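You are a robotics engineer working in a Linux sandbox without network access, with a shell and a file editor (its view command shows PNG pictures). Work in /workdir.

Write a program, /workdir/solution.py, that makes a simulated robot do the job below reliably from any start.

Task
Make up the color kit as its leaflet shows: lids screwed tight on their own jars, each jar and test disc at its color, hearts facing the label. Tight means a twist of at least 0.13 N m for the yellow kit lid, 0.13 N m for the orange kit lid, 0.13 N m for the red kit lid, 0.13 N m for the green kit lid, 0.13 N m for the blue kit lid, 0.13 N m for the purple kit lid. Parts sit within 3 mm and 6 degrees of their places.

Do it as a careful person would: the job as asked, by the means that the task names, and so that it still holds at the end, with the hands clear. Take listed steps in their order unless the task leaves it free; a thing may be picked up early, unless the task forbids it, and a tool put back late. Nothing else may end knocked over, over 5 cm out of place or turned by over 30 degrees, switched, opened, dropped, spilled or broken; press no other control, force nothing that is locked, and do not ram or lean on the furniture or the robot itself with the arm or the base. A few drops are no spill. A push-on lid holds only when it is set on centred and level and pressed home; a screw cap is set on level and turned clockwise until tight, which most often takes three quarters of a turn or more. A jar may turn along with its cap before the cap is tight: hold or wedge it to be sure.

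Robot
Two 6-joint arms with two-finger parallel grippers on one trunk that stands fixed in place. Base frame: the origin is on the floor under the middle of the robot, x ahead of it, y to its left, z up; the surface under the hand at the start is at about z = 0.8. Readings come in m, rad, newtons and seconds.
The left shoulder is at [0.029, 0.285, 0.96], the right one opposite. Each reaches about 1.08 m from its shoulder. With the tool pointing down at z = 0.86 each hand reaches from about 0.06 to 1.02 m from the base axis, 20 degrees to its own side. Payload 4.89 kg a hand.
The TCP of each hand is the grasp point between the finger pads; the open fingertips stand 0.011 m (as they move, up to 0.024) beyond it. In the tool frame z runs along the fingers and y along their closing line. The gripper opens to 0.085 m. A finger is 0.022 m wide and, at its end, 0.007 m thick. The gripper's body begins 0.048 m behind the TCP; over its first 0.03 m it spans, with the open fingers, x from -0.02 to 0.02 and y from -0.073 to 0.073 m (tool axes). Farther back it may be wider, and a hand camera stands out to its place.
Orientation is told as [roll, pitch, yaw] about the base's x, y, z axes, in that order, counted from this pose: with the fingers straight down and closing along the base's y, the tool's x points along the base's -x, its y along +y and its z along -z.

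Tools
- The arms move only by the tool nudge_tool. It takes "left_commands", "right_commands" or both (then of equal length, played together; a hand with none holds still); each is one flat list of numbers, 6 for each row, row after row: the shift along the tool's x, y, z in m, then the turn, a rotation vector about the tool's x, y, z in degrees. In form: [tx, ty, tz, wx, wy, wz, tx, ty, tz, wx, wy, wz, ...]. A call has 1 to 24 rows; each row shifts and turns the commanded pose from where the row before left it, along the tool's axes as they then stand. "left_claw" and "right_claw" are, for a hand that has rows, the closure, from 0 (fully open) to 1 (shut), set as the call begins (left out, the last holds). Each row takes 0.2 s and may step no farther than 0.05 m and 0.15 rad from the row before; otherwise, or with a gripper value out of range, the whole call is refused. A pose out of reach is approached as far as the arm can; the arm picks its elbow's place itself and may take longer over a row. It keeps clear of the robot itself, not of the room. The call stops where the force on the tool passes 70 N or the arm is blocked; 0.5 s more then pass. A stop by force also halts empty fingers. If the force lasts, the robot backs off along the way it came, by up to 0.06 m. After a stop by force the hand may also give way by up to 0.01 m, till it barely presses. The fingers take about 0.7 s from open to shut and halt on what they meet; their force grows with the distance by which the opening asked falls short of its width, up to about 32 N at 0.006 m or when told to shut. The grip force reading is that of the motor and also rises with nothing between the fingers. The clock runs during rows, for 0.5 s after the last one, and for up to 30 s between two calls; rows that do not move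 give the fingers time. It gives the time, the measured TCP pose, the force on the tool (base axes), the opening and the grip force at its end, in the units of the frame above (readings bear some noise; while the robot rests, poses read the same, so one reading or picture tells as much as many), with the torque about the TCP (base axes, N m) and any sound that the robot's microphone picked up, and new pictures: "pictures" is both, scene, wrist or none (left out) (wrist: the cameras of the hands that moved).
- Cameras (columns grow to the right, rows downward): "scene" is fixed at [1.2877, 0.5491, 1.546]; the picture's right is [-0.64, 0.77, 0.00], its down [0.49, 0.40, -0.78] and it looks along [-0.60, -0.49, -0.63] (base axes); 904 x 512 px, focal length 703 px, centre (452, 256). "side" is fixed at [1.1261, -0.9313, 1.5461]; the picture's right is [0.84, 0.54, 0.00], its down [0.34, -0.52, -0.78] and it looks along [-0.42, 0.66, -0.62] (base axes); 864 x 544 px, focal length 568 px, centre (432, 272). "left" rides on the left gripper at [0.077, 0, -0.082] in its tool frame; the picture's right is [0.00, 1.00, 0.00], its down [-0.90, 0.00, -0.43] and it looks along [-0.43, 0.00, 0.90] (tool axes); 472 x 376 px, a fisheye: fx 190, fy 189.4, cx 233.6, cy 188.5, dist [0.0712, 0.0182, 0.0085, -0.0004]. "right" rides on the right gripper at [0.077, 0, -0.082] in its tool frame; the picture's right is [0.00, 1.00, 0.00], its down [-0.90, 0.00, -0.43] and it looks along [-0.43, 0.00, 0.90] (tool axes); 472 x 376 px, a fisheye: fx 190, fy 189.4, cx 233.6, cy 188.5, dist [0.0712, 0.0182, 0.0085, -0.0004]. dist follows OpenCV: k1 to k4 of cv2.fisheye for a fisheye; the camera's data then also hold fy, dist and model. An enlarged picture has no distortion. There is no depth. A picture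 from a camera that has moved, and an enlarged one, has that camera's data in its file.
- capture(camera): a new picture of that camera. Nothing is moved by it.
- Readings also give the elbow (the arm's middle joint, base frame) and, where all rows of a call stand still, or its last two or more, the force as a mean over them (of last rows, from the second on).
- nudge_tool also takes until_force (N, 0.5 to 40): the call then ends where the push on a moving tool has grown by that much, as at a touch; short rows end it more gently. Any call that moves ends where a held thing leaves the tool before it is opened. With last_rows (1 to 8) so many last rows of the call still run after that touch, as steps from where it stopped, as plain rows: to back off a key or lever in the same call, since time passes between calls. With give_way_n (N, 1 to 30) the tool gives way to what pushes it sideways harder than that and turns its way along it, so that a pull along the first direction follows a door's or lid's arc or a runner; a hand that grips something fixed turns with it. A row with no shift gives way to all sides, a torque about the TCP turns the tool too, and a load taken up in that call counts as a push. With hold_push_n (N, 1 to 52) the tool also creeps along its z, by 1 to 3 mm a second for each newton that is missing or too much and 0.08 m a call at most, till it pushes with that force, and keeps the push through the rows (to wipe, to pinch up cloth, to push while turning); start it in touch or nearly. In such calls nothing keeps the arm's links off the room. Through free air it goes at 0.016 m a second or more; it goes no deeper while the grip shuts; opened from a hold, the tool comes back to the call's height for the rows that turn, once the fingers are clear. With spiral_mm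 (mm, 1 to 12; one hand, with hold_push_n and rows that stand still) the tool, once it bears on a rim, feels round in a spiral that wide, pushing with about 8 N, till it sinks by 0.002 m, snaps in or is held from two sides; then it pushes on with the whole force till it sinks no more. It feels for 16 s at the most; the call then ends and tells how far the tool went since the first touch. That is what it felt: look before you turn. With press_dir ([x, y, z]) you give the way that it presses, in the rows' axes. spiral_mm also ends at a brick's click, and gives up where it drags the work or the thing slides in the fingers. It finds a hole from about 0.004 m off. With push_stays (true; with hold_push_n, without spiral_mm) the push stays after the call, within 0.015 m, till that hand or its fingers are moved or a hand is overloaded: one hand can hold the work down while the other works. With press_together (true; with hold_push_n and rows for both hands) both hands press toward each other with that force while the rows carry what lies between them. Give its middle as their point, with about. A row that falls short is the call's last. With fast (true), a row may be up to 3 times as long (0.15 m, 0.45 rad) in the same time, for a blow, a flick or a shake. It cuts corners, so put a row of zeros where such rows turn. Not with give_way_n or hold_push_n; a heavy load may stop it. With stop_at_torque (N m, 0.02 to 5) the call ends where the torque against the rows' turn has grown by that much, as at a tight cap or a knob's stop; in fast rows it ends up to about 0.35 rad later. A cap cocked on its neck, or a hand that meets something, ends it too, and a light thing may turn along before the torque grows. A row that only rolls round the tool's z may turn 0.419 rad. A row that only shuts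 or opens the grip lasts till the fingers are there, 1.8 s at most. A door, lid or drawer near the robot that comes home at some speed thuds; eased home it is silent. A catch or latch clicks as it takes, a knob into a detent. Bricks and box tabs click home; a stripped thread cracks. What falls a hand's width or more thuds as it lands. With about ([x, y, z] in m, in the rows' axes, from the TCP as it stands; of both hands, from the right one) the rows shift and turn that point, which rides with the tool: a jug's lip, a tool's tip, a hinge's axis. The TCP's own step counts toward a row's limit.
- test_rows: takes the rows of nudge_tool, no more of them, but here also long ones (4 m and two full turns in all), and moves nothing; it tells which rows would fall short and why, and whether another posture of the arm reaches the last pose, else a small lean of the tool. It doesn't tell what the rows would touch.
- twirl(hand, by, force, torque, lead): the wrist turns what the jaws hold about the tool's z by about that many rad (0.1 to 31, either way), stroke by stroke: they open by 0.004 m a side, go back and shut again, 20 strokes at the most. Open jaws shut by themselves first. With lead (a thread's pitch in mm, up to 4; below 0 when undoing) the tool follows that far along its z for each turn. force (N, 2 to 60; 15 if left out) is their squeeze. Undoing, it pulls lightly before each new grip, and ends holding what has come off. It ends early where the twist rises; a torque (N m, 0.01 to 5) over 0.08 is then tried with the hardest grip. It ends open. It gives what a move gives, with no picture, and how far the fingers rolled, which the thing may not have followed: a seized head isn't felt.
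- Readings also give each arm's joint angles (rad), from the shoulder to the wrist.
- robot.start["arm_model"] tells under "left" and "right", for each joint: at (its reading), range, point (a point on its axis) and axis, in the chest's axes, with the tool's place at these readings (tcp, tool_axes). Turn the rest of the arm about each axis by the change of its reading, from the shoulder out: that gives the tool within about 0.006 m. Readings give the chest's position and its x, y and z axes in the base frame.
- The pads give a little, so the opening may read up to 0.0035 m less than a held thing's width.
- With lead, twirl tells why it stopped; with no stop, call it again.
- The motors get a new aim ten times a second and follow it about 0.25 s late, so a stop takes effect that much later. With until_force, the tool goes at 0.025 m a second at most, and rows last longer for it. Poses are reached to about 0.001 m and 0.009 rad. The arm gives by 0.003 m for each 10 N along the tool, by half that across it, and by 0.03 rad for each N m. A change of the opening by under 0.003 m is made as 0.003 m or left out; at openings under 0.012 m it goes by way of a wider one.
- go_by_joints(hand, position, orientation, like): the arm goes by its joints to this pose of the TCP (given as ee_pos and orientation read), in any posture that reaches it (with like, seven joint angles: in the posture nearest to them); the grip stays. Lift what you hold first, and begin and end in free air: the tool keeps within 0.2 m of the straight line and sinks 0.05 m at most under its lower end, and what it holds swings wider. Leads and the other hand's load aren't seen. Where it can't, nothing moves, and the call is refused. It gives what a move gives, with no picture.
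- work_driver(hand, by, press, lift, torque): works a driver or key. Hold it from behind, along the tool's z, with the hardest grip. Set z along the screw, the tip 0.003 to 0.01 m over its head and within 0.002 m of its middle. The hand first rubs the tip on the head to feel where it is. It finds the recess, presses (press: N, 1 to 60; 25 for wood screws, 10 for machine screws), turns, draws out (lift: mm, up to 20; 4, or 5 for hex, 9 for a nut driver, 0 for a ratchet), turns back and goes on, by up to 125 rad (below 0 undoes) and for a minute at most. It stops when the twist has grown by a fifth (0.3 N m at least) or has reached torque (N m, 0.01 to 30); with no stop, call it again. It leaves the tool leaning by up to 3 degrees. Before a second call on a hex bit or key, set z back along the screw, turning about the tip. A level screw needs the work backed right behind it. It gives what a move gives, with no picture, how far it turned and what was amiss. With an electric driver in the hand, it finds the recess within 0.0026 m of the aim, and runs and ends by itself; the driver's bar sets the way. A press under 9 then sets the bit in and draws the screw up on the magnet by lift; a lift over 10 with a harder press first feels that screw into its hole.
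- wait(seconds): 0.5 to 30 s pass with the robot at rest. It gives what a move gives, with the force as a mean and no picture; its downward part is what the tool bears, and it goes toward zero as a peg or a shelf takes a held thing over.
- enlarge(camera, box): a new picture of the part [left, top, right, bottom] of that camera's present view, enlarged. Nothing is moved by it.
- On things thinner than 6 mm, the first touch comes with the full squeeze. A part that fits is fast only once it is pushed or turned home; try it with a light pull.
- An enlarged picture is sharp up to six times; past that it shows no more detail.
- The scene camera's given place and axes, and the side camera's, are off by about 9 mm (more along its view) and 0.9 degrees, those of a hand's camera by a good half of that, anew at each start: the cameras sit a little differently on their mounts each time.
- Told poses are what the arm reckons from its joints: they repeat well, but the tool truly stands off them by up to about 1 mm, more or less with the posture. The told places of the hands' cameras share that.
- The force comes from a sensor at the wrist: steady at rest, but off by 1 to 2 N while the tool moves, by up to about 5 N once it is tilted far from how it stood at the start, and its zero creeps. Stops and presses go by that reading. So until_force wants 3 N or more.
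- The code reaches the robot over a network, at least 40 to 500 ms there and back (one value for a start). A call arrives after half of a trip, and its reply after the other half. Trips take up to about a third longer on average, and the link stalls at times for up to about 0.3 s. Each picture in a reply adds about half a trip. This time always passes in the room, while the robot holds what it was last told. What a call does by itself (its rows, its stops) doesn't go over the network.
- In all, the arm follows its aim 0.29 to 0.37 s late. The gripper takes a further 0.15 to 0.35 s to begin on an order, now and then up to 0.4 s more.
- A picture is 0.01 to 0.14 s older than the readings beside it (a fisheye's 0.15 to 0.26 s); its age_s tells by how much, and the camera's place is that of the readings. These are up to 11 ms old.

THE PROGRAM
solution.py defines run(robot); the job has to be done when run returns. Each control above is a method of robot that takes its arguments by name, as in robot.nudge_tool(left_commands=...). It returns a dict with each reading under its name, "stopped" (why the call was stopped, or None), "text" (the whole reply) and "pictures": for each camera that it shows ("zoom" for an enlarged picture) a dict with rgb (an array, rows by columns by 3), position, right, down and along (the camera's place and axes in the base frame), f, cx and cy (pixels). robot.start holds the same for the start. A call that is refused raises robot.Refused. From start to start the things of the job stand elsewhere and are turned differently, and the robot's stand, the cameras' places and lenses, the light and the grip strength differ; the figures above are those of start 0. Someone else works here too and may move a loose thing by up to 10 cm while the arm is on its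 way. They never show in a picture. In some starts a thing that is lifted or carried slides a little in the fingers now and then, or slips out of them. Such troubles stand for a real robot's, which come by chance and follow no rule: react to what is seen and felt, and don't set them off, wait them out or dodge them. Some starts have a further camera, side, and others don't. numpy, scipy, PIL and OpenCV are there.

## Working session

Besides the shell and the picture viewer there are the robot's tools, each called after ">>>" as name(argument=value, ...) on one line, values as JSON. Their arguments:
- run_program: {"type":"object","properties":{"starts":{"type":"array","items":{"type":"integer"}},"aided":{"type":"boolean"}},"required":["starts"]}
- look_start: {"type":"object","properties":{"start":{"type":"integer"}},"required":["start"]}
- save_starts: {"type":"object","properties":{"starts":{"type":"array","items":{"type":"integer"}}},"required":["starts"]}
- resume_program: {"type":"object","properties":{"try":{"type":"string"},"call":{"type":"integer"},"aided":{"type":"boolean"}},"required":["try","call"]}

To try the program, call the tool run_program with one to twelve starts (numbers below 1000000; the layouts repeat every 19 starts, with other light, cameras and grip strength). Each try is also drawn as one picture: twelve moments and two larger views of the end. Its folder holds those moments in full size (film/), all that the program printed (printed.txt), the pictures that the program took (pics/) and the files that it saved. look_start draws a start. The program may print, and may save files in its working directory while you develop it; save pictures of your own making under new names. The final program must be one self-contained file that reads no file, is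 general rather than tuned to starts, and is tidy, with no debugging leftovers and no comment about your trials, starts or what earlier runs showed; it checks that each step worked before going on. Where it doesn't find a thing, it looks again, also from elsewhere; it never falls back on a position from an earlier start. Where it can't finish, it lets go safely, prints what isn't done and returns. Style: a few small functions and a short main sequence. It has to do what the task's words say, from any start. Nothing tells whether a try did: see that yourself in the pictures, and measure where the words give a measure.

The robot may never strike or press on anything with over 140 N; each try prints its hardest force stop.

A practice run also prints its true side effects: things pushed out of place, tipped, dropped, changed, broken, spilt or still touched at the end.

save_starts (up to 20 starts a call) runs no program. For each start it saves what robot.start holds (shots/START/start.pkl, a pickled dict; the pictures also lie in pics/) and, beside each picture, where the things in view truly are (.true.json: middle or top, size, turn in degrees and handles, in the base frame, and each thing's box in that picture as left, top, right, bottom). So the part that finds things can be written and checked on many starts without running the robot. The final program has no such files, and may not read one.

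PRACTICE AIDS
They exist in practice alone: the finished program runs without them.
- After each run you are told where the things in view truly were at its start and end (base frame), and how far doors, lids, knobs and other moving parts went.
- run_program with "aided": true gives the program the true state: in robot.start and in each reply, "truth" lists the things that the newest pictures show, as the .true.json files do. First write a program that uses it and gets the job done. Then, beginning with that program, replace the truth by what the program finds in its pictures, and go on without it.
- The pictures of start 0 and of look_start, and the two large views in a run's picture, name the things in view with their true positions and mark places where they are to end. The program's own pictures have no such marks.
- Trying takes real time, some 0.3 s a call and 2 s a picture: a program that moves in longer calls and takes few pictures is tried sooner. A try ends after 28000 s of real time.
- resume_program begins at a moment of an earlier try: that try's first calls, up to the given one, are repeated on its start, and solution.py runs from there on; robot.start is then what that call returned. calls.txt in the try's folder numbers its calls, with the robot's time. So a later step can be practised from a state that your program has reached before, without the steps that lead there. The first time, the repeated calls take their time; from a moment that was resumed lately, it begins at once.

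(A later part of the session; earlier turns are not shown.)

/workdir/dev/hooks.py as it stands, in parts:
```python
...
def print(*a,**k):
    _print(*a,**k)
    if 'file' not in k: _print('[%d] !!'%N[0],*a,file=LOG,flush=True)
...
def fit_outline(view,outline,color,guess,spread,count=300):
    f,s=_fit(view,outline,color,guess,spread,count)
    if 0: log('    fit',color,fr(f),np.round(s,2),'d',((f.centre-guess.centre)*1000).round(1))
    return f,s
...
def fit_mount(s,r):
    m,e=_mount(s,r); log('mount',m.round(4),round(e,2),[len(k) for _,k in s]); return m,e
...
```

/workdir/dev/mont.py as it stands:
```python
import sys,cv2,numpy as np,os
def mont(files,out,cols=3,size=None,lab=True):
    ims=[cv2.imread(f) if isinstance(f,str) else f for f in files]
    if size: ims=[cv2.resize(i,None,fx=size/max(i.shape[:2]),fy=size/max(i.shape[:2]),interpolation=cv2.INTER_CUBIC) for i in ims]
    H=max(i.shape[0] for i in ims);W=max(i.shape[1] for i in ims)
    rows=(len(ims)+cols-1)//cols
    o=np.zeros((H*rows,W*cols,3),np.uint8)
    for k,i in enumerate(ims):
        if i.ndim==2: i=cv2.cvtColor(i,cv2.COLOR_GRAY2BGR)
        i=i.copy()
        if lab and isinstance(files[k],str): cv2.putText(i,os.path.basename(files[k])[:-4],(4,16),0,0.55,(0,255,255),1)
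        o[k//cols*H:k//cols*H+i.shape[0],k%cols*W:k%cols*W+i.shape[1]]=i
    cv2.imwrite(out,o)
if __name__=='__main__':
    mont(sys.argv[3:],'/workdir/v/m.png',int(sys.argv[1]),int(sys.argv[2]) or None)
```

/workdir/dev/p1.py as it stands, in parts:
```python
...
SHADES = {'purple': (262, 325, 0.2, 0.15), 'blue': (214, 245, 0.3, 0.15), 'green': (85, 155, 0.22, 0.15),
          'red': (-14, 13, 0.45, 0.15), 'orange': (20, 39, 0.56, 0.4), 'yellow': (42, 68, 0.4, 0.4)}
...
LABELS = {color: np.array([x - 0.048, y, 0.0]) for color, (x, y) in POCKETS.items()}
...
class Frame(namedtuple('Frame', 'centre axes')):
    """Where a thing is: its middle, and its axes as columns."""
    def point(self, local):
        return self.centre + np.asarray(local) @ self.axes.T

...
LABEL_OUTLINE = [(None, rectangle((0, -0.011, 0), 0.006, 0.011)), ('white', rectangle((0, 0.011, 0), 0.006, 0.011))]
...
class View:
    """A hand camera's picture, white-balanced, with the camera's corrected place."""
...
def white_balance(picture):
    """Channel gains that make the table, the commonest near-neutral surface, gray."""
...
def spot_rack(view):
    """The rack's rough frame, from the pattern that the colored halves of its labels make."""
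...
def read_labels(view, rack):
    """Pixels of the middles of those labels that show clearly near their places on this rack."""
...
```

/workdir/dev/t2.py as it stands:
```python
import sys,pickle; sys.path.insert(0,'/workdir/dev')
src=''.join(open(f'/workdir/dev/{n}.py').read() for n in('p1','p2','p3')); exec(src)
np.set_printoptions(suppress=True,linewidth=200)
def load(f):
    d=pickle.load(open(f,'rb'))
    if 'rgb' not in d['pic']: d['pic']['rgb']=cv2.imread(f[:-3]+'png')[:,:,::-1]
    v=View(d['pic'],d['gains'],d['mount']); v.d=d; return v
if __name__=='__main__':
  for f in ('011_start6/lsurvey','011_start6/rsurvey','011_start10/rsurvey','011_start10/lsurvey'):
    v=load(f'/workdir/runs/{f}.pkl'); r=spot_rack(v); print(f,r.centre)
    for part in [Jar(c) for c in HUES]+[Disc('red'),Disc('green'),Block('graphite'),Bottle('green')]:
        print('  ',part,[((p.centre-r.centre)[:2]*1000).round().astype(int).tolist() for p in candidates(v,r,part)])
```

>>> run_program(starts=[38,40,61,43,46,49,55,83,86,71,58,73])

```text
start 38: the program ran to its end; ended at 1380 s after 775 calls; force stops 0; side effects: none; picture: runs/025_start38/film.png
truly, at the start (base frame, m): color kit rack middle [0.627, 0.05, 0.813], turned -90.0 degrees; yellow kit jar middle [0.647, 0.31, 0.82], turned 30.0 degrees; yellow test disc middle [0.638, -0.233, 0.826], turned -90.0 degrees; orange kit jar middle [0.726, 0.208, 0.82], turned 30.0 degrees; orange test disc middle [0.698, -0.233, 0.826], turned -90.0 degrees; red kit jar middle [0.627, 0.375, 0.82], turned -90.0 degrees; red test disc middle [0.638, -0.123, 0.826], turned -90.0 degrees; green kit jar middle [0.745, 0.378, 0.817], turned -6.0 degrees; green test disc middle [0.698, -0.178, 0.826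], turned -90.0 degrees; blue kit jar middle [0.627, 0.231, 0.82], turned -90.0 degrees; blue test disc middle [0.698, -0.123, 0.826], turned -90.0 degrees; purple kit jar middle [0.738, 0.291, 0.819], turned -59.0 degrees; purple test disc middle [0.638, -0.178, 0.826], turned -90.0 degrees; green kit bottle middle [0.725, -0.311, 0.834], turned -45.0 degrees; graphite block middle [0.587, -0.302, 0.812], turned -87.0 degrees; yellow kit lid middle [0.511, -0.111, 0.809], turned 4.0 degrees
truly, at the end (base frame, m): color kit rack middle [0.638, 0.046, 0.813], turned -92.0 degrees; yellow kit jar middle [0.696, 0.128, 0.828], turned -77.0 degrees; yellow test disc middle [0.658, 0.131, 0.827], turned -92.0 degrees; orange kit jar middle [0.693, 0.072, 0.828], turned -47.0 degrees; orange test disc middle [0.655, 0.075, 0.827], turned -93.0 degrees; red kit jar middle [0.691, 0.015, 0.828], turned 140.0 degrees; red test disc middle [0.652, 0.018, 0.827], turned -91.0 degrees; green kit jar middle [0.617, 0.13, 0.828], turned -16.0 degrees; green test disc middle [0.578, 0.132, 0.827], turned -92.0 degrees; blue kit jar middle [0.614, 0.074, 0.828], turned -140.0 degrees; blue test disc middle [0.577, 0.078, 0.827], turned -92.0 degrees; purple kit jar middle [0.612, 0.018, 0.828], turned -123.0 degrees; purple test disc middle [0.574, 0.019, 0.827], turned -92.0 degrees; green kit bottle middle [0.682, -0.043, 0.839], turned -48.0 degrees; graphite block middle [0.605, -0.041, 0.824], turned -93.0 degrees; yellow kit lid middle [0.696, 0.128, 0.839], turned 154.0 degrees
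The kit is made up.

start 40: the program ran to its end; ended at 1498 s after 924 calls; force stops 0; side effects: none; picture: runs/025_start40/film.png
truly, at the start (base frame, m): color kit rack middle [0.584, 0.053, 0.813], turned -89.0 degrees; yellow kit jar middle [0.578, 0.306, 0.82], turned -89.0 degrees; yellow test disc middle [0.602, -0.23, 0.826], turned -89.0 degrees; orange kit jar middle [0.648, 0.236, 0.82], turned -89.0 degrees; orange test disc middle [0.662, -0.228, 0.826], turned -89.0 degrees; red kit jar middle [0.6, 0.396, 0.82], turned -112.0 degrees; red test disc middle [0.599, -0.12, 0.826], turned -89.0 degrees; green kit jar middle [0.669, 0.434, 0.82], turned 94.0 degrees; green test disc middle [0.66, -0.173, 0.826], turned -89.0 degrees; blue kit jar middle [0.58, 0.234, 0.82], turned -89.0 degrees; blue test disc middle [0.659, -0.118, 0.826], turned -89.0 degrees; purple kit jar middle [0.646, 0.308, 0.82], turned -89.0 degrees; purple test disc middle [0.6, -0.175, 0.826], turned -89.0 degrees; green kit bottle middle [0.687, -0.299, 0.834], turned -42.0 degrees; graphite block middle [0.553, -0.3, 0.812], turned -86.0 degrees; yellow kit lid middle [0.522, -0.118, 0.811], turned -112.0 degrees
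truly, at the end (base frame, m): color kit rack middle [0.603, 0.048, 0.813], turned -91.0 degrees; yellow kit jar middle [0.66, 0.13, 0.828], turned -145.0 degrees; yellow test disc middle [0.621, 0.13, 0.827], turned -90.0 degrees; orange kit jar middle [0.659, 0.074, 0.828], turned -156.0 degrees; orange test disc middle [0.62, 0.077, 0.827], turned -92.0 degrees; red kit jar middle [0.657, 0.018, 0.828], turned 140.0 degrees; red test disc middle [0.619, 0.021, 0.827], turned -92.0 degrees; green kit jar middle [0.581, 0.132, 0.828], turned 11.0 degrees; green test disc middle [0.544, 0.135, 0.827], turned -91.0 degrees; blue kit jar middle [0.58, 0.076, 0.828], turned -119.0 degrees; blue test disc middle [0.541, 0.079, 0.827], turned -93.0 degrees; purple kit jar middle [0.579, 0.02, 0.828], turned -145.0 degrees; purple test disc middle [0.542, 0.023, 0.827], turned -90.0 degrees; green kit bottle middle [0.65, -0.041, 0.839], turned -45.0 degrees; graphite block middle [0.572, -0.039, 0.824], turned -90.0 degrees; yellow kit lid middle [0.66, 0.13, 0.839], turned 161.0 degrees
blue lid: not on its jar
red lid: the fingers did not get it
red lid: the fingers did not get it
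red lid: the fingers did not get it
The kit is made up.

start 61: the program ran to its end; ended at 1374 s after 796 calls; force stops 0; side effects: none; picture: runs/025_start61/film.png
truly, at the start (base frame, m): color kit rack middle [0.499, 0.054, 0.813], turned -86.0 degrees; yellow kit jar middle [0.477, 0.303, 0.82], turned -90.0 degrees; yellow test disc middle [0.488, -0.233, 0.826], turned -90.0 degrees; orange kit jar middle [0.566, 0.218, 0.82], turned -146.0 degrees; orange test disc middle [0.548, -0.233, 0.826], turned -90.0 degrees; red kit jar middle [0.488, 0.411, 0.82], turned -143.0 degrees; red test disc middle [0.488, -0.123, 0.826], turned -90.0 degrees; green kit jar middle [0.581, 0.387, 0.82], turned -94.0 degrees; green test disc middle [0.548, -0.178, 0.826], turned -90.0 degrees; blue kit jar middle [0.477, 0.231, 0.82], turned -90.0 degrees; blue test disc middle [0.548, -0.123, 0.826], turned -90.0 degrees; purple kit jar middle [0.545, 0.303, 0.82], turned -90.0 degrees; purple test disc middle [0.488, -0.178, 0.826], turned -90.0 degrees; green kit bottle middle [0.579, -0.308, 0.834], turned 28.0 degrees; graphite block middle [0.496, -0.306, 0.812], turned 81.0 degrees; yellow kit lid middle [0.374, -0.113, 0.811], turned -160.0 degrees
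truly, at the end (base frame, m): color kit rack middle [0.51, 0.048, 0.813], turned -87.0 degrees; yellow kit jar middle [0.561, 0.134, 0.828], turned -134.0 degrees; yellow test disc middle [0.524, 0.134, 0.827], turned -87.0 degrees; orange kit jar middle [0.563, 0.079, 0.828], turned 107.0 degrees; orange test disc middle [0.527, 0.078, 0.827], turned -87.0 degrees; red kit jar middle [0.566, 0.022, 0.828], turned -172.0 degrees; red test disc middle [0.529, 0.022, 0.827], turned -87.0 degrees; green kit jar middle [0.482, 0.13, 0.828], turned -144.0 degrees; green test disc middle [0.443, 0.129, 0.827], turned -87.0 degrees; blue kit jar middle [0.484, 0.074, 0.828], turned -131.0 degrees; blue test disc middle [0.448, 0.074, 0.827], turned -87.0 degrees; purple kit jar middle [0.487, 0.018, 0.828], turned -99.0 degrees; purple test disc middle [0.451, 0.017, 0.827], turned -88.0 degrees; green kit bottle middle [0.561, -0.038, 0.839], turned 30.0 degrees; graphite block middle [0.484, -0.042, 0.824], turned 93.0 degrees; yellow kit lid middle [0.561, 0.134, 0.839], turned 144.0 degrees
orange lid: the fingers did not get it
The kit is made up.

start 43: the program ran to its end; ended at 1393 s after 776 calls; force stops 0; side effects: none; picture: runs/025_start43/film.png
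truly, at the start (base frame, m): color kit rack middle [0.546, 0.003, 0.813], turned -89.0 degrees; yellow kit jar middle [0.544, 0.256, 0.82], turned -89.0 degrees; yellow test disc middle [0.559, -0.28, 0.826], turned -89.0 degrees; orange kit jar middle [0.627, 0.164, 0.82], turned 45.0 degrees; orange test disc middle [0.619, -0.28, 0.826], turned -89.0 degrees; red kit jar middle [0.529, 0.332, 0.82], turned 148.0 degrees; red test disc middle [0.558, -0.17, 0.826], turned -89.0 degrees; green kit jar middle [0.613, 0.393, 0.818], turned -75.0 degrees; green test disc middle [0.619, -0.225, 0.826], turned -89.0 degrees; blue kit jar middle [0.552, 0.163, 0.82], turned -39.0 degrees; blue test disc middle [0.618, -0.17, 0.826], turned -89.0 degrees; purple kit jar middle [0.616, 0.297, 0.82], turned -73.0 degrees; purple test disc middle [0.559, -0.225, 0.826], turned -89.0 degrees; green kit bottle middle [0.507, -0.223, 0.834], turned 160.0 degrees; graphite block middle [0.509, -0.35, 0.812], turned -86.0 degrees; yellow kit lid middle [0.454, -0.16, 0.811], turned 2.0 degrees
truly, at the end (base frame, m): color kit rack middle [0.556, -0.002, 0.813], turned -93.0 degrees; yellow kit jar middle [0.615, 0.079, 0.828], turned -112.0 degrees; yellow test disc middle [0.577, 0.08, 0.827], turned -93.0 degrees; orange kit jar middle [0.612, 0.023, 0.828], turned -15.0 degrees; orange test disc middle [0.574, 0.026, 0.827], turned -93.0 degrees; red kit jar middle [0.61, -0.033, 0.828], turned 35.0 degrees; red test disc middle [0.573, -0.032, 0.827], turned -94.0 degrees; green kit jar middle [0.536, 0.082, 0.828], turned -174.0 degrees; green test disc middle [0.498, 0.086, 0.827], turned -93.0 degrees; blue kit jar middle [0.533, 0.027, 0.828], turned -80.0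 degrees; blue test disc middle [0.496, 0.027, 0.827], turned -93.0 degrees; purple kit jar middle [0.531, -0.03, 0.828], turned 153.0 degrees; purple test disc middle [0.493, -0.026, 0.827], turned -93.0 degrees; green kit bottle middle [0.601, -0.092, 0.839], turned 156.0 degrees; graphite block middle [0.524, -0.088, 0.824], turned -93.0 degrees; yellow kit lid middle [0.615, 0.079, 0.839], turned -95.0 degrees
purple jar: the fingers did not get it
The kit is made up.

start 46: the program ran to its end; ended at 1355 s after 815 calls; force stops 0; side effects: none; picture: runs/025_start46/film.png
truly, at the start (base frame, m): color kit rack middle [0.683, 0.003, 0.813], turned -90.0 degrees; yellow kit jar middle [0.683, 0.256, 0.82], turned -90.0 degrees; yellow test disc middle [0.694, -0.28, 0.826], turned -90.0 degrees; orange kit jar middle [0.751, 0.184, 0.82], turned -90.0 degrees; orange test disc middle [0.754, -0.28, 0.826], turned -90.0 degrees; red kit jar middle [0.682, 0.328, 0.82], turned -90.0 degrees; red test disc middle [0.694, -0.17, 0.826], turned -90.0 degrees; green kit jar middle [0.768, 0.35, 0.82], turned 17.0 degrees; green test disc middle [0.754, -0.225, 0.826], turned -90.0 degrees; blue kit jar middle [0.683, 0.184, 0.82], turned -90.0 degrees; blue test disc middle [0.754, -0.17, 0.826], turned -90.0 degrees; purple kit jar middle [0.751, 0.256, 0.82], turned -90.0 degrees; purple test disc middle [0.694, -0.225, 0.826], turned -90.0 degrees; green kit bottle middle [0.744, -0.345, 0.834], turned -90.0 degrees; graphite block middle [0.644, -0.35, 0.812], turned -87.0 degrees; yellow kit lid middle [0.617, -0.168, 0.811], turned -113.0 degrees
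truly, at the end (base frame, m): color kit rack middle [0.693, -0.001, 0.813], turned -90.0 degrees; yellow kit jar middle [0.747, 0.083, 0.828], turned 155.0 degrees; yellow test disc middle [0.709, 0.082, 0.827], turned -89.0 degrees; orange kit jar middle [0.747, 0.027, 0.828], turned -158.0 degrees; orange test disc middle [0.709, 0.029, 0.827], turned -90.0 degrees; red kit jar middle [0.747, -0.029, 0.828], turned -160.0 degrees; red test disc middle [0.709, -0.028, 0.827], turned -90.0 degrees; green kit jar middle [0.668, 0.083, 0.828], turned -51.0 degrees; green test disc middle [0.631, 0.082, 0.827], turned -90.0 degrees; blue kit jar middle [0.668, 0.027, 0.828], turned -137.0 degrees; blue test disc middle [0.631, 0.028, 0.827], turned -90.0 degrees; purple kit jar middle [0.669, -0.029, 0.828], turned -143.0 degrees; purple test disc middle [0.63, -0.029, 0.827], turned -90.0 degrees; green kit bottle middle [0.741, -0.088, 0.839], turned -90.0 degrees; graphite block middle [0.664, -0.089, 0.824], turned -90.0 degrees; yellow kit lid middle [0.747, 0.083, 0.839], turned 135.0 degrees
The kit is made up.

start 49: the program ran to its end; ended at 1669 s after 975 calls; force stops 0; side effects: none; picture: runs/025_start49/film.png
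truly, at the start (base frame, m): color kit rack middle [0.624, -0.049, 0.813], turned -90.0 degrees; yellow kit jar middle [0.623, 0.204, 0.82], turned -90.0 degrees; yellow test disc middle [0.636, -0.331, 0.826], turned -90.0 degrees; orange kit jar middle [0.691, 0.133, 0.82], turned -90.0 degrees; orange test disc middle [0.696, -0.331, 0.826], turned -90.0 degrees; red kit jar middle [0.624, 0.346, 0.817], turned -167.0 degrees; red test disc middle [0.636, -0.221, 0.826], turned -90.0 degrees; green kit jar middle [0.709, 0.327, 0.82], turned 92.0 degrees; green test disc middle [0.696, -0.276, 0.826], turned -90.0 degrees; blue kit jar middle [0.595, 0.125, 0.82], turned 95.0 degrees; blue test disc middle [0.696, -0.221, 0.826], turned -90.0 degrees; purple kit jar middle [0.733, 0.26, 0.819], turned 90.0 degrees; purple test disc middle [0.636, -0.276, 0.826], turned -90.0 degrees; green kit bottle middle [0.686, -0.396, 0.834], turned -90.0 degrees; graphite block middle [0.586, -0.401, 0.812], turned -87.0 degrees; yellow kit lid middle [0.532, -0.226, 0.811], turned 133.0 degrees
truly, at the end (base frame, m): color kit rack middle [0.643, -0.055, 0.813], turned -90.0 degrees; yellow kit jar middle [0.698, 0.029, 0.828], turned -179.0 degrees; yellow test disc middle [0.66, 0.028, 0.827], turned -90.0 degrees; orange kit jar middle [0.698, -0.027, 0.828], turned -175.0 degrees; orange test disc middle [0.659, -0.028, 0.827], turned -90.0 degrees; red kit jar middle [0.698, -0.083, 0.828], turned 145.0 degrees; red test disc middle [0.66, -0.083, 0.827], turned -89.0 degrees; green kit jar middle [0.619, 0.029, 0.828], turned 77.0 degrees; green test disc middle [0.582, 0.028, 0.827], turned -90.0 degrees; blue kit jar middle [0.619, -0.026, 0.828], turned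 52.0 degrees; blue test disc middle [0.582, -0.028, 0.827], turned -91.0 degrees; purple kit jar middle [0.619, -0.083, 0.828], turned 133.0 degrees; purple test disc middle [0.581, -0.084, 0.827], turned -91.0 degrees; green kit bottle middle [0.692, -0.143, 0.839], turned -92.0 degrees; graphite block middle [0.614, -0.143, 0.824], turned -90.0 degrees; yellow kit lid middle [0.698, 0.029, 0.839], turned 13.0 degrees
purple lid: not on its jar
blue disc: not in its place
blue disc: the fingers did not get it
blue disc: the fingers did not get it
blue disc: the fingers did not get it
blue disc: the fingers did not get it
blue disc: the fingers did not get it
Not done: blue disc.

start 55: the program ran to its end; ended at 1477 s after 795 calls; force stops 0; side effects: none; picture: runs/025_start55/film.png
truly, at the start (base frame, m): color kit rack middle [0.527, 0.0, 0.813], turned -90.0 degrees; yellow kit jar middle [0.527, 0.253, 0.82], turned -90.0 degrees; yellow test disc middle [0.538, -0.283, 0.826], turned -90.0 degrees; orange kit jar middle [0.626, 0.191, 0.82], turned 129.0 degrees; orange test disc middle [0.598, -0.283, 0.826], turned -90.0 degrees; red kit jar middle [0.551, 0.361, 0.82], turned 77.0 degrees; red test disc middle [0.538, -0.173, 0.826], turned -90.0 degrees; green kit jar middle [0.642, 0.379, 0.818], turned -21.0 degrees; green test disc middle [0.598, -0.228, 0.826], turned -90.0 degrees; blue kit jar middle [0.54, 0.161, 0.82], turned 115.0 degrees; blue test disc middle [0.598, -0.173, 0.826], turned -90.0 degrees; purple kit jar middle [0.623, 0.305, 0.82], turned 39.0 degrees; purple test disc middle [0.538, -0.228, 0.826], turned -90.0 degrees; green kit bottle middle [0.621, -0.356, 0.834], turned 163.0 degrees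; graphite block middle [0.487, -0.352, 0.812], turned -87.0 degrees; yellow kit lid middle [0.461, -0.17, 0.811], turned -113.0 degrees
truly, at the end (base frame, m): color kit rack middle [0.542, -0.008, 0.813], turned -92.0 degrees; yellow kit jar middle [0.6, 0.073, 0.828], turned -82.0 degrees; yellow test disc middle [0.561, 0.076, 0.827], turned -94.0 degrees; orange kit jar middle [0.598, 0.017, 0.828], turned 69.0 degrees; orange test disc middle [0.559, 0.02, 0.827], turned -93.0 degrees; red kit jar middle [0.596, -0.039, 0.828], turned 32.0 degrees; red test disc middle [0.558, -0.036, 0.827], turned -92.0 degrees; green kit jar middle [0.521, 0.076, 0.828], turned -31.0 degrees; green test disc middle [0.483, 0.079, 0.827], turned -94.0 degrees; blue kit jar middle [0.519, 0.02, 0.828], turned 22.0 degrees; blue test disc middle [0.481, 0.024, 0.827], turned -92.0 degrees; purple kit jar middle [0.517, -0.036, 0.828], turned -58.0 degrees; purple test disc middle [0.478, -0.033, 0.827], turned -94.0 degrees; green kit bottle middle [0.587, -0.098, 0.839], turned 163.0 degrees; graphite block middle [0.509, -0.095, 0.824], turned -92.0 degrees; yellow kit lid middle [0.6, 0.073, 0.839], turned 136.0 degrees
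green disc: not in the fingers
The kit is made up.

start 83: the program ran to its end; ended at 1412 s after 805 calls; force stops 0; side effects: none; picture: runs/025_start83/film.png
truly, at the start (base frame, m): color kit rack middle [0.617, -0.055, 0.813], turned 176.0 degrees; yellow kit jar middle [0.627, 0.203, 0.82], turned -90.0 degrees; yellow test disc middle [0.638, -0.333, 0.826], turned -90.0 degrees; orange kit jar middle [0.695, 0.131, 0.82], turned -90.0 degrees; orange test disc middle [0.698, -0.333, 0.826], turned -90.0 degrees; red kit jar middle [0.665, 0.343, 0.818], turned -58.0 degrees; red test disc middle [0.638, -0.223, 0.826], turned -90.0 degrees; green kit jar middle [0.738, 0.27, 0.819], turned -67.0 degrees; green test disc middle [0.698, -0.278, 0.826], turned -90.0 degrees; blue kit jar middle [0.627, 0.131, 0.82], turned -90.0 degrees; blue test disc middle [0.698, -0.223, 0.826], turned -90.0 degrees; purple kit jar middle [0.695, 0.203, 0.82], turned -90.0 degrees; purple test disc middle [0.638, -0.278, 0.826], turned -90.0 degrees; green kit bottle middle [0.654, -0.401, 0.834], turned -112.0 degrees; graphite block middle [0.587, -0.402, 0.812], turned -87.0 degrees; yellow kit lid middle [0.561, -0.22, 0.811], turned -113.0 degrees
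truly, at the end (base frame, m): color kit rack middle [0.622, -0.065, 0.813], turned 173.0 degrees; yellow kit jar middle [0.698, -0.13, 0.828], turned 115.0 degrees; yellow test disc middle [0.702, -0.091, 0.827], turned 173.0 degrees; orange kit jar middle [0.642, -0.123, 0.828], turned 120.0 degrees; orange test disc middle [0.649, -0.084, 0.827], turned 172.0 degrees; red kit jar middle [0.587, -0.116, 0.828], turned 130.0 degrees; red test disc middle [0.593, -0.077, 0.827], turned 173.0 degrees; green kit jar middle [0.708, -0.052, 0.828], turned -163.0 degrees; green test disc middle [0.714, -0.014, 0.827], turned 172.0 degrees; blue kit jar middle [0.653, -0.044, 0.828], turned 147.0 degrees; blue test disc middle [0.656, -0.007, 0.827], turned 172.0 degrees; purple kit jar middle [0.597, -0.037, 0.828], turned 123.0 degrees; purple test disc middle [0.603, 0.0, 0.827], turned 172.0 degrees; green kit bottle middle [0.529, -0.101, 0.839], turned 150.0 degrees; graphite block middle [0.538, -0.024, 0.824], turned 173.0 degrees; yellow kit lid middle [0.698, -0.13, 0.839], turned 17.0 degrees
The kit is made up.

start 86: the program ran to its end; ended at 1427 s after 841 calls; force stops 0; side effects: none; picture: runs/025_start86/film.png
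truly, at the start (base frame, m): color kit rack middle [0.571, 0.056, 0.813], turned -89.0 degrees; yellow kit jar middle [0.568, 0.309, 0.82], turned -89.0 degrees; yellow test disc middle [0.584, -0.227, 0.826], turned -89.0 degrees; orange kit jar middle [0.679, 0.237, 0.819], turned 94.0 degrees; orange test disc middle [0.644, -0.227, 0.826], turned -89.0 degrees; red kit jar middle [0.564, 0.428, 0.82], turned 18.0 degrees; red test disc middle [0.583, -0.117, 0.826], turned -89.0 degrees; green kit jar middle [0.636, 0.381, 0.82], turned -89.0 degrees; green test disc middle [0.644, -0.172, 0.826], turned -89.0 degrees; blue kit jar middle [0.569, 0.237, 0.82], turned -89.0 degrees; blue test disc middle [0.643, -0.117, 0.826], turned -89.0 degrees; purple kit jar middle [0.666, 0.302, 0.82], turned -4.0 degrees; purple test disc middle [0.584, -0.172, 0.826], turned -89.0 degrees; green kit bottle middle [0.718, -0.29, 0.814], turned 90.0 degrees; graphite block middle [0.534, -0.297, 0.812], turned -86.0 degrees; yellow kit lid middle [0.507, -0.115, 0.811], turned -112.0 degrees
truly, at the end (base frame, m): color kit rack middle [0.584, 0.049, 0.813], turned -91.0 degrees; yellow kit jar middle [0.64, 0.131, 0.828], turned -111.0 degrees; yellow test disc middle [0.603, 0.134, 0.827], turned -90.0 degrees; orange kit jar middle [0.639, 0.075, 0.828], turned 98.0 degrees; orange test disc middle [0.602, 0.077, 0.827], turned -91.0 degrees; red kit jar middle [0.638, 0.019, 0.828], turned -43.0 degrees; red test disc middle [0.601, 0.022, 0.827], turned -91.0 degrees; green kit jar middle [0.561, 0.133, 0.828], turned -68.0 degrees; green test disc middle [0.524, 0.135, 0.827], turned -91.0 degrees; blue kit jar middle [0.56, 0.077, 0.828], turned 169.0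 degrees; blue test disc middle [0.521, 0.079, 0.827], turned -92.0 degrees; purple kit jar middle [0.559, 0.021, 0.828], turned -75.0 degrees; purple test disc middle [0.521, 0.024, 0.827], turned -91.0 degrees; green kit bottle middle [0.63, -0.04, 0.839], turned 80.0 degrees; graphite block middle [0.551, -0.039, 0.824], turned -91.0 degrees; yellow kit lid middle [0.64, 0.131, 0.839], turned 145.0 degrees
green jar: the fingers did not get it
The kit is made up.

start 71: the program ran to its end; ended at 81 s after 60 calls; force stops 0; side effects: none; picture: runs/025_start71/film.png
truly, at the start (base frame, m): color kit rack middle [0.526, 0.03, 0.813], turned -176.0 degrees; yellow kit jar middle [0.519, 0.309, 0.82], turned -82.0 degrees; yellow test disc middle [0.538, -0.283, 0.826], turned -90.0 degrees; orange kit jar middle [0.595, 0.181, 0.82], turned -90.0 degrees; orange test disc middle [0.598, -0.283, 0.826], turned -90.0 degrees; red kit jar middle [0.532, 0.393, 0.817], turned -89.0 degrees; red test disc middle [0.538, -0.173, 0.826], turned -90.0 degrees; green kit jar middle [0.612, 0.332, 0.82], turned 81.0 degrees; green test disc middle [0.598, -0.228, 0.826], turned -90.0 degrees; blue kit jar middle [0.527, 0.181, 0.82], turned -90.0 degrees; blue test disc middle [0.598, -0.173, 0.826], turned -90.0 degrees; purple kit jar middle [0.595, 0.253, 0.82], turned -90.0 degrees; purple test disc middle [0.538, -0.228, 0.826], turned -90.0 degrees; green kit bottle middle [0.606, -0.361, 0.834], turned -173.0 degrees; graphite block middle [0.487, -0.352, 0.812], turned -87.0 degrees; yellow kit lid middle [0.478, -0.122, 0.811], turned 2.0 degrees
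truly, at the end (base frame, m): color kit rack middle [0.526, 0.03, 0.813], turned -176.0 degrees; yellow kit jar middle [0.519, 0.309, 0.82], turned -82.0 degrees; yellow test disc middle [0.538, -0.283, 0.826], turned -90.0 degrees; orange kit jar middle [0.595, 0.181, 0.82], turned -90.0 degrees; orange test disc middle [0.598, -0.283, 0.826], turned -90.0 degrees; red kit jar middle [0.532, 0.393, 0.817], turned -89.0 degrees; red test disc middle [0.538, -0.173, 0.826], turned -90.0 degrees; green kit jar middle [0.612, 0.332, 0.82], turned 81.0 degrees; green test disc middle [0.598, -0.228, 0.826], turned -90.0 degrees; blue kit jar middle [0.527, 0.181, 0.82], turned -90.0 degrees; blue test disc middle [0.598, -0.173, 0.826], turned -90.0 degrees; purple kit jar middle [0.595, 0.253, 0.82], turned -90.0 degrees; purple test disc middle [0.538, -0.228, 0.826], turned -90.0 degrees; green kit bottle middle [0.606, -0.361, 0.834], turned -173.0 degrees; graphite block middle [0.487, -0.352, 0.812], turned -87.0 degrees; yellow kit lid middle [0.478, -0.122, 0.811], turned 2.0 degrees
the right camera could not be calibrated
Not done: purple jar, blue jar, green jar, red jar, orange jar, yellow jar, purple lid, blue lid, green lid, red lid, orange lid, yellow lid, red disc, orange disc, yellow disc, purple disc, blue disc, green disc, green bottle, graphite block.

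start 58: the program ran to its end; ended at 1383 s after 803 calls; force stops 0; side effects: none; picture: runs/025_start58/film.png
truly, at the start (base frame, m): color kit rack middle [0.631, -0.024, 0.813], turned -92.0 degrees; yellow kit jar middle [0.638, 0.229, 0.82], turned -92.0 degrees; yellow test disc middle [0.633, -0.307, 0.826], turned -92.0 degrees; orange kit jar middle [0.704, 0.155, 0.82], turned -92.0 degrees; orange test disc middle [0.693, -0.309, 0.826], turned -92.0 degrees; red kit jar middle [0.692, 0.311, 0.82], turned -126.0 degrees; red test disc middle [0.636, -0.197, 0.826], turned -92.0 degrees; green kit jar middle [0.75, 0.279, 0.819], turned 109.0 degrees; green test disc middle [0.695, -0.254, 0.826], turned -92.0 degrees; blue kit jar middle [0.597, 0.163, 0.82], turned 139.0 degrees; blue test disc middle [0.696, -0.199, 0.826], turned -92.0 degrees; purple kit jar middle [0.706, 0.227, 0.82], turned -92.0 degrees; purple test disc middle [0.635, -0.252, 0.826], turned -92.0 degrees; green kit bottle middle [0.68, -0.373, 0.834], turned -92.0 degrees; graphite block middle [0.58, -0.374, 0.812], turned -89.0 degrees; yellow kit lid middle [0.545, -0.177, 0.811], turned 163.0 degrees
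truly, at the end (base frame, m): color kit rack middle [0.647, -0.025, 0.813], turned -94.0 degrees; yellow kit jar middle [0.707, 0.055, 0.828], turned 164.0 degrees; yellow test disc middle [0.668, 0.059, 0.827], turned -95.0 degrees; orange kit jar middle [0.703, -0.001, 0.828], turned -169.0 degrees; orange test disc middle [0.664, 0.003, 0.827], turned -95.0 degrees; red kit jar middle [0.7, -0.057, 0.828], turned 163.0 degrees; red test disc middle [0.661, -0.055, 0.827], turned -93.0 degrees; green kit jar middle [0.628, 0.06, 0.828], turned 97.0 degrees; green test disc middle [0.589, 0.065, 0.827], turned -95.0 degrees; blue kit jar middle [0.624, 0.004, 0.828], turned 151.0 degrees; blue test disc middle [0.585, 0.006, 0.827], turned -93.0 degrees; purple kit jar middle [0.62, -0.052, 0.828], turned -143.0 degrees; purple test disc middle [0.582, -0.047, 0.827], turned -95.0 degrees; green kit bottle middle [0.689, -0.115, 0.839], turned -95.0 degrees; graphite block middle [0.612, -0.111, 0.825], turned -94.0 degrees; yellow kit lid middle [0.707, 0.055, 0.839], turned 76.0 degrees
yellow jar: the fingers did not get it
The kit is made up.

start 73: the program ran to its end; ended at 1383 s after 783 calls; force stops 0; side effects: none; picture: runs/025_start73/film.png
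truly, at the start (base frame, m): color kit rack middle [0.577, 0.0, 0.813], turned -90.0 degrees; yellow kit jar middle [0.577, 0.253, 0.82], turned -90.0 degrees; yellow test disc middle [0.588, -0.283, 0.826], turned -90.0 degrees; orange kit jar middle [0.639, 0.169, 0.82], turned 96.0 degrees; orange test disc middle [0.648, -0.283, 0.826], turned -90.0 degrees; red kit jar middle [0.577, 0.325, 0.82], turned -90.0 degrees; red test disc middle [0.588, -0.173, 0.826], turned -90.0 degrees; green kit jar middle [0.695, 0.353, 0.818], turned -177.0 degrees; green test disc middle [0.648, -0.228, 0.826], turned -90.0 degrees; blue kit jar middle [0.577, 0.181, 0.82], turned -90.0 degrees; blue test disc middle [0.648, -0.173, 0.826], turned -90.0 degrees; purple kit jar middle [0.675, 0.24, 0.82], turned 132.0 degrees; purple test disc middle [0.588, -0.228, 0.826], turned -90.0 degrees; green kit bottle middle [0.53, -0.306, 0.834], turned -144.0 degrees; graphite block middle [0.537, -0.352, 0.812], turned -87.0 degrees; yellow kit lid middle [0.511, -0.17, 0.811], turned -113.0 degrees
truly, at the end (base frame, m): color kit rack middle [0.59, -0.009, 0.813], turned -90.0 degrees; yellow kit jar middle [0.645, 0.073, 0.828], turned -141.0 degrees; yellow test disc middle [0.608, 0.076, 0.827], turned -90.0 degrees; orange kit jar middle [0.645, 0.018, 0.828], turned 34.0 degrees; orange test disc middle [0.608, 0.02, 0.827], turned -90.0 degrees; red kit jar middle [0.644, -0.038, 0.828], turned -141.0 degrees; red test disc middle [0.605, -0.036, 0.827], turned -91.0 degrees; green kit jar middle [0.566, 0.074, 0.828], turned -163.0 degrees; green test disc middle [0.529, 0.074, 0.827], turned -91.0 degrees; blue kit jar middle [0.566, 0.019, 0.828], turned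 -109.0 degrees; blue test disc middle [0.529, 0.018, 0.827], turned -92.0 degrees; purple kit jar middle [0.565, -0.038, 0.828], turned 72.0 degrees; purple test disc middle [0.528, -0.038, 0.827], turned -91.0 degrees; green kit bottle middle [0.638, -0.098, 0.839], turned -146.0 degrees; graphite block middle [0.558, -0.098, 0.824], turned -90.0 degrees; yellow kit lid middle [0.645, 0.073, 0.839], turned 137.0 degrees
orange jar: the fingers did not get it
The kit is made up.
```

```bash
cd /workdir/runs; ls 025_start71 025_start71/pics | head -70 | tr '\n' ' '; echo; ls 025_start49/pics | wc -l; ls 025_start49/pics | tail -5; cat 025_start71/pics/$(ls 025_start71/pics | grep json | tail -1) | head -c 900
```

```text
025_start71: calls.txt film film.png pics printed.txt solution.py  025_start71/pics: 000_left.json 000_left.png 000_right.json 000_right.png 000_scene.json 000_scene.png 000_side.json 000_side.png 003_right.json 003_right.png 006_zoom.json 006_zoom.png 009_zoom.json 009_zoom.png 013_zoom.json 013_zoom.png 015_zoom.json 015_zoom.png 018_zoom.json 018_zoom.png 019_right.json 019_right.png 024_zoom.json 024_zoom.png 027_zoom.json 027_zoom.png 031_zoom.json 031_zoom.png 033_zoom.json 033_zoom.png 036_zoom.json 036_zoom.png 037_right.json 037_right.png 042_zoom.json 042_zoom.png 045_zoom.json 045_zoom.png 049_zoom.json 049_zoom.png 051_zoom.json 051_zoom.png 054_zoom.json 054_zoom.png 055_right.json 055_right.png 060_zoom.json 060_zoom.png 063_zoom.json 063_zoom.png 067_zoom.json 067_zoom.png 069_zoom.json 069_zoom.png 072_zoom.json 072_zoom.png 
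580
995_zoom.png
997_zoom.json
997_zoom.png
999_zoom.json
999_zoom.png
{"position": [0.554, 0.0876, 0.9803], "right": [1.0, -0.0067, -0.0023], "down": [-0.0051, -0.9026, 0.4305], "along": [-0.005, -0.4305, -0.9026], "f": 322.6, "cx": 246.4, "cy": 355.7, "age_s": 0.18}
```

View /workdir/runs/025_start49/film.png

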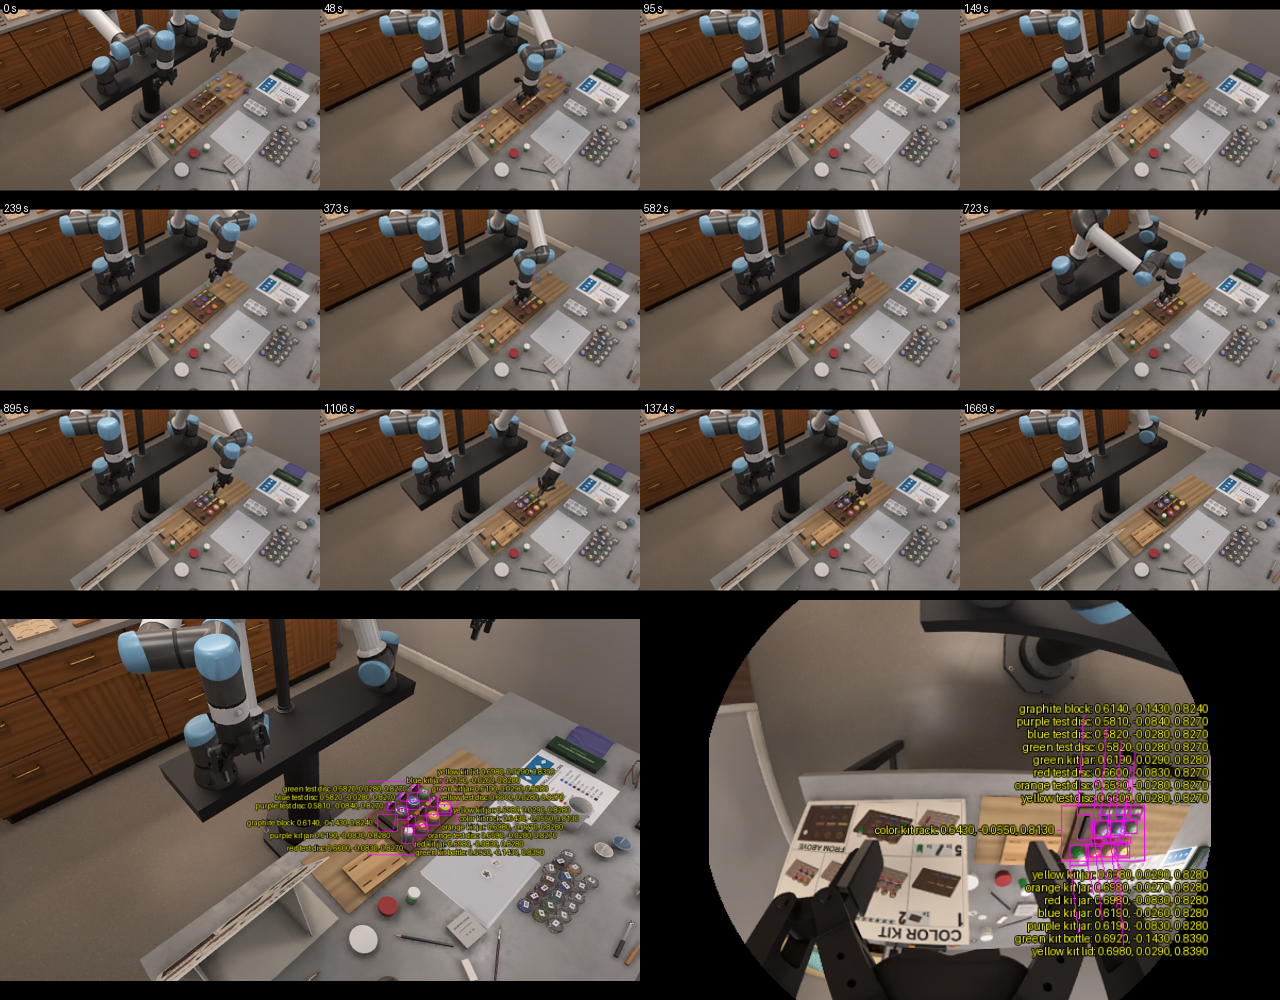

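```bash
cd /workdir; P=runs/025_start71/pics; python3 dev/mont.py 4 400 $P/003_right.png $P/006_zoom.png $P/009_zoom.png $P/013_zoom.png $P/015_zoom.png $P/018_zoom.png $P/019_right.png $P/024_zoom.png; cp v/m.png v/a.png; ls runs/025_start49/pics | grep png | sort -n | tail -110 | tr '\n' ' ' | sed 's/.png//g'; head -24 runs/025_start71/calls.txt | tr '\n' ';'
```

```text
710_zoom 712_zoom 719_zoom 726_zoom 728_zoom 734_right 735_zoom 740_zoom 742_zoom 749_zoom 756_zoom 762_zoom 764_zoom 768_zoom 770_zoom 772_zoom 778_zoom 780_zoom 782_zoom 791_right 792_zoom 793_zoom 794_zoom 800_zoom 802_zoom 809_zoom 815_zoom 817_zoom 823_right 824_zoom 825_zoom 828_right 829_zoom 830_zoom 836_zoom 838_zoom 846_zoom 849_zoom 856_zoom 858_zoom 863_right 864_zoom 865_zoom 866_zoom 871_zoom 873_zoom 881_zoom 887_zoom 889_zoom 892_zoom 894_zoom 896_zoom 898_zoom 900_zoom 902_zoom 904_zoom 906_zoom 908_zoom 910_zoom 912_zoom 914_zoom 916_zoom 918_zoom 921_zoom 923_zoom 926_zoom 928_zoom 931_zoom 933_zoom 937_zoom 939_zoom 942_zoom 944_zoom 947_zoom 949_zoom 952_zoom 954_zoom 956_zoom 962_zoom 964_zoom 966_zoom 972_zoom 974_zoom 976_zoom 982_zoom 984_zoom 986_zoom 988_zoom 991_zoom 993_zoom 995_zoom 997_zoom 999_zoom 1001_zoom 1003_zoom 1005_zoom 1007_zoom 1009_zoom 1012_zoom 1014_zoom 1017_zoom 1019_zoom 1022_zoom 1024_zoom 1027_zoom 1029_zoom 1032_zoom 1034_zoom 1037_zoom 1039_zoom 1 1.1 s nudge_tool;2 3.7 s nudge_tool;3 3.8 s capture;4 6.5 s nudge_tool;5 6.7 s enlarge;6 9.5 s nudge_tool;7 11.0 s nudge_tool;8 11.2 s enlarge;9 13.0 s nudge_tool;10 15.1 s nudge_tool;11 15.3 s enlarge;12 17.7 s nudge_tool;13 17.8 s enlarge;14 20.7 s nudge_tool;15 20.8 s enlarge;16 21.6 s capture;17 22.9 s nudge_tool;18 24.4 s nudge_tool;19 26.6 s nudge_tool;20 26.7 s enlarge;21 29.5 s nudge_tool;22 31.0 s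 nudge_tool;23 31.1 s enlarge;24 32.9 s nudge_tool;
```

View /workdir/v/a.png

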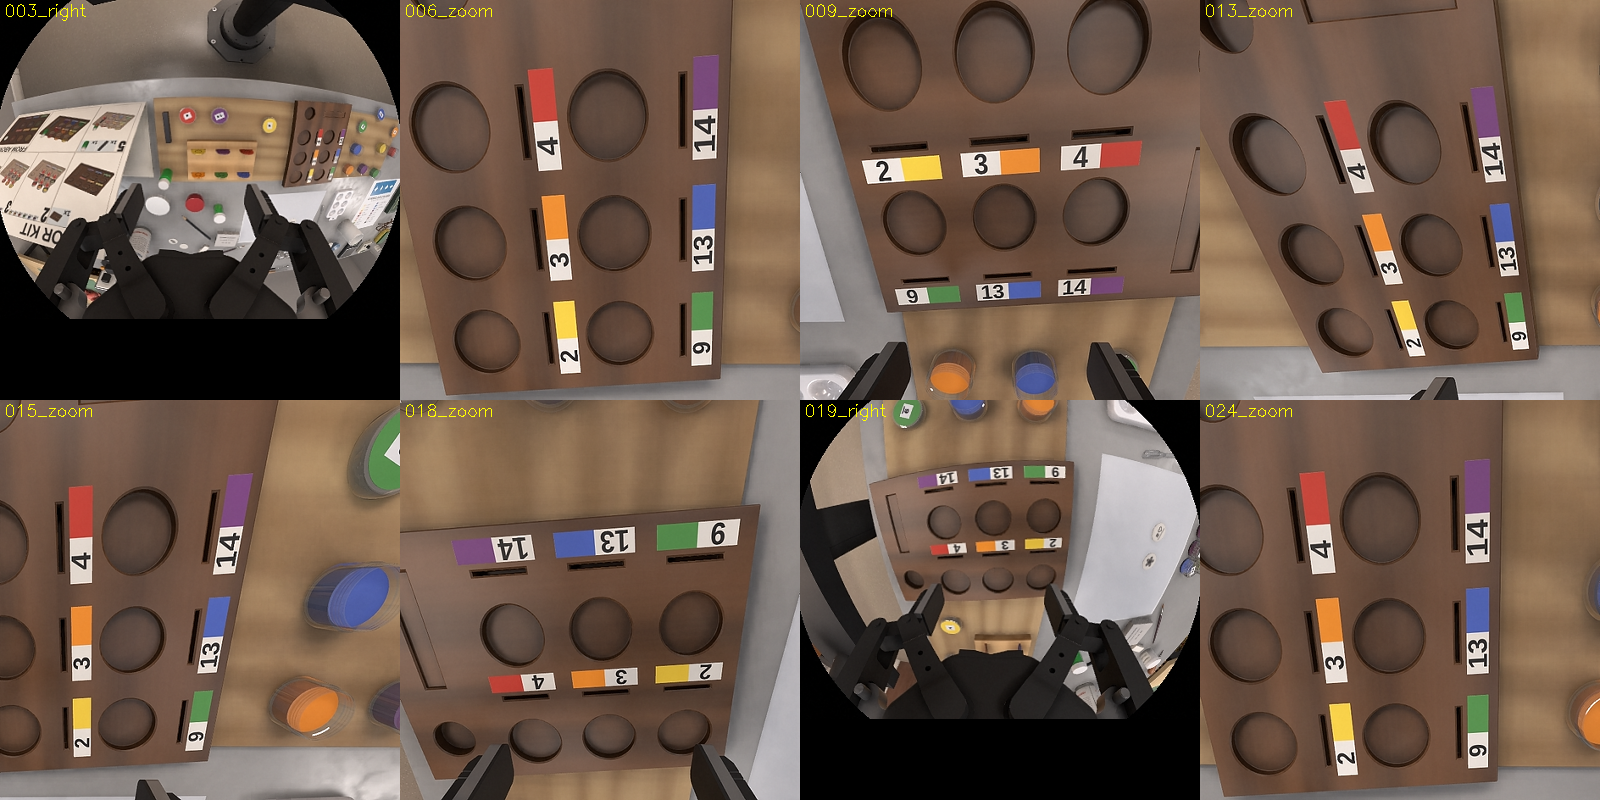

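```bash
cd /workdir/dev; cat > t52.py <<'E'
from t2 import *
import json
def pic(run,name):
    d=json.load(open(f'/workdir/runs/{run}/pics/{name}.json')); d={k:(np.array(v) if isinstance(v,list) else v) for k,v in d.items()}
    d['rgb']=cv2.imread(f'/workdir/runs/{run}/pics/{name}.png')[:,:,::-1]; return d
def calib(run,side,first,names,verbose=True):
    g=white_balance(pic(run,'000_'+side)); rack=spot_rack(View(pic(run,first),g,np.zeros(6))); S=[]
    if verbose: print('gains',g,'rack',rack.centre,np.degrees(rack.yaw))
    for n in names:
        v=View(pic(run,n),g,np.zeros(6)); r=spot_rack(v); rack=r or rack; m=read_labels(v,rack); S.append((v,m))
        if verbose: print(n,r and (r.centre.round(4),np.degrees(r.yaw).round(1)),len(m),[np.round(fit_outline(v, LABEL_OUTLINE, SHADES[c], Frame(rack.point(p), rack.axes), [0.002, 0.002, 0.001, 0, 0, 0.01], 120)[1],2).tolist() for c,p in LABELS.items()])
    mount,mis=fit_mount(S,rack)
    if verbose: print(mount.round(4),mis)
    return g,mount,rack,S
if __name__=='__main__':
    calib('025_start71','right','003_right',['006_zoom','009_zoom','013_zoom','015_zoom','018_zoom'])
    calib('025_start71','right','019_right',['024_zoom','027_zoom','031_zoom','033_zoom','036_zoom'])
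E
python3 t52.py
```

```text
gains [0.9682604 1.0076233 1.0251359] rack [0.52468387 0.01417676 0.821     ] -86.60722944617294
006_zoom (array([0.5281, 0.0274, 0.821 ]), np.float64(-86.4)) 6 [[0.4000000059604645, 0.47999998927116394], [0.4300000071525574, 0.5], [0.4300000071525574, 0.550000011920929], [0.41999998688697815, 0.47999998927116394], [0.4000000059604645, 0.49000000953674316], [0.3700000047683716, 0.44999998807907104]]
009_zoom (array([0.5288, 0.0316, 0.821 ]), np.float64(-86.4)) 1 [[0.3100000023841858, 0.30000001192092896], [0.3100000023841858, 0.28999999165534973], [0.33000001311302185, 0.28999999165534973], [0.38999998569488525, 0.27000001072883606], [0.4000000059604645, 0.23999999463558197], [0.33000001311302185, 0.23999999463558197]]
013_zoom (array([0.5275, 0.0326, 0.821 ]), np.float64(-86.3)) 1 [[0.3400000035762787, 0.27000001072883606], [0.3499999940395355, 0.30000001192092896], [0.33000001311302185, 0.36000001430511475], [0.36000001430511475, 0.30000001192092896], [0.3799999952316284, 0.27000001072883606], [0.2800000011920929, 0.3499999940395355]]
015_zoom (array([0.5275, 0.0229, 0.821 ]), np.float64(-86.4)) 3 [[0.36000001430511475, 0.2800000011920929], [0.3499999940395355, 0.3100000023841858], [0.3400000035762787, 0.3799999952316284], [0.38999998569488525, 0.28999999165534973], [0.3700000047683716, 0.3199999928474426], [0.27000001072883606, 0.3499999940395355]]
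018_zoom (array([0.5234, 0.0283, 0.821 ]), np.float64(-86.3)) 0 [[0.3100000023841858, 0.25999999046325684], [0.3700000047683716, 0.25], [0.3499999940395355, 0.25], [0.36000001430511475, 0.27000001072883606], [0.3499999940395355, 0.23000000417232513], [0.27000001072883606, 0.27000001072883606]]Traceback (most recent call last):
  File "/workdir/dev/t52.py", line 16, in <module>
    calib('025_start71','right','003_right',['006_zoom','009_zoom','013_zoom','015_zoom','018_zoom'])
    ~~~~~^^^^^^^^^^^^^^^^^^^^^^^^^^^^^^^^^^^^^^^^^^^^^^^^^^^^^^^^^^^^^^^^^^^^^^^^^^^^^^^^^^^^^^^^^^^^
  File "/workdir/dev/t52.py", line 12, in calib
    mount,mis=fit_mount(S,rack)
              ~~~~~~~~~^^^^^^^^
  File "<string>", line 377, in fit_mount
    return func(*args, **kwargs)
    vector_fun = VectorFunction(
        fun_wrapped,
    ...<6 lines>...
        workers=workers
    )
    self._update_fun()
    ~~~~~~~~~~~~~~~~^^
    self.f = self.fun_wrapped(xp_copy(self.x))
             ~~~~~~~~~~~~~~~~^^^^^^^^^^^^^^^^^
    return np.atleast_1d(self.fun(x))
                         ~~~~~~~~^^^
    return self.f(x, *self.args, **self.kwargs)
           ~~~~~~^^^^^^^^^^^^^^^^^^^^^^^^^^^^^^
  File "<string>", line 374, in errors
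  File "<string>", line 361, in label_errors
  File "<string>", line 57, in point
ValueError: matmul: Input operand 1 has a mismatch in its core dimension 0, with gufunc signature (n?,k),(k,m?)->(n?,m?) (size 3 is different from 0)
```

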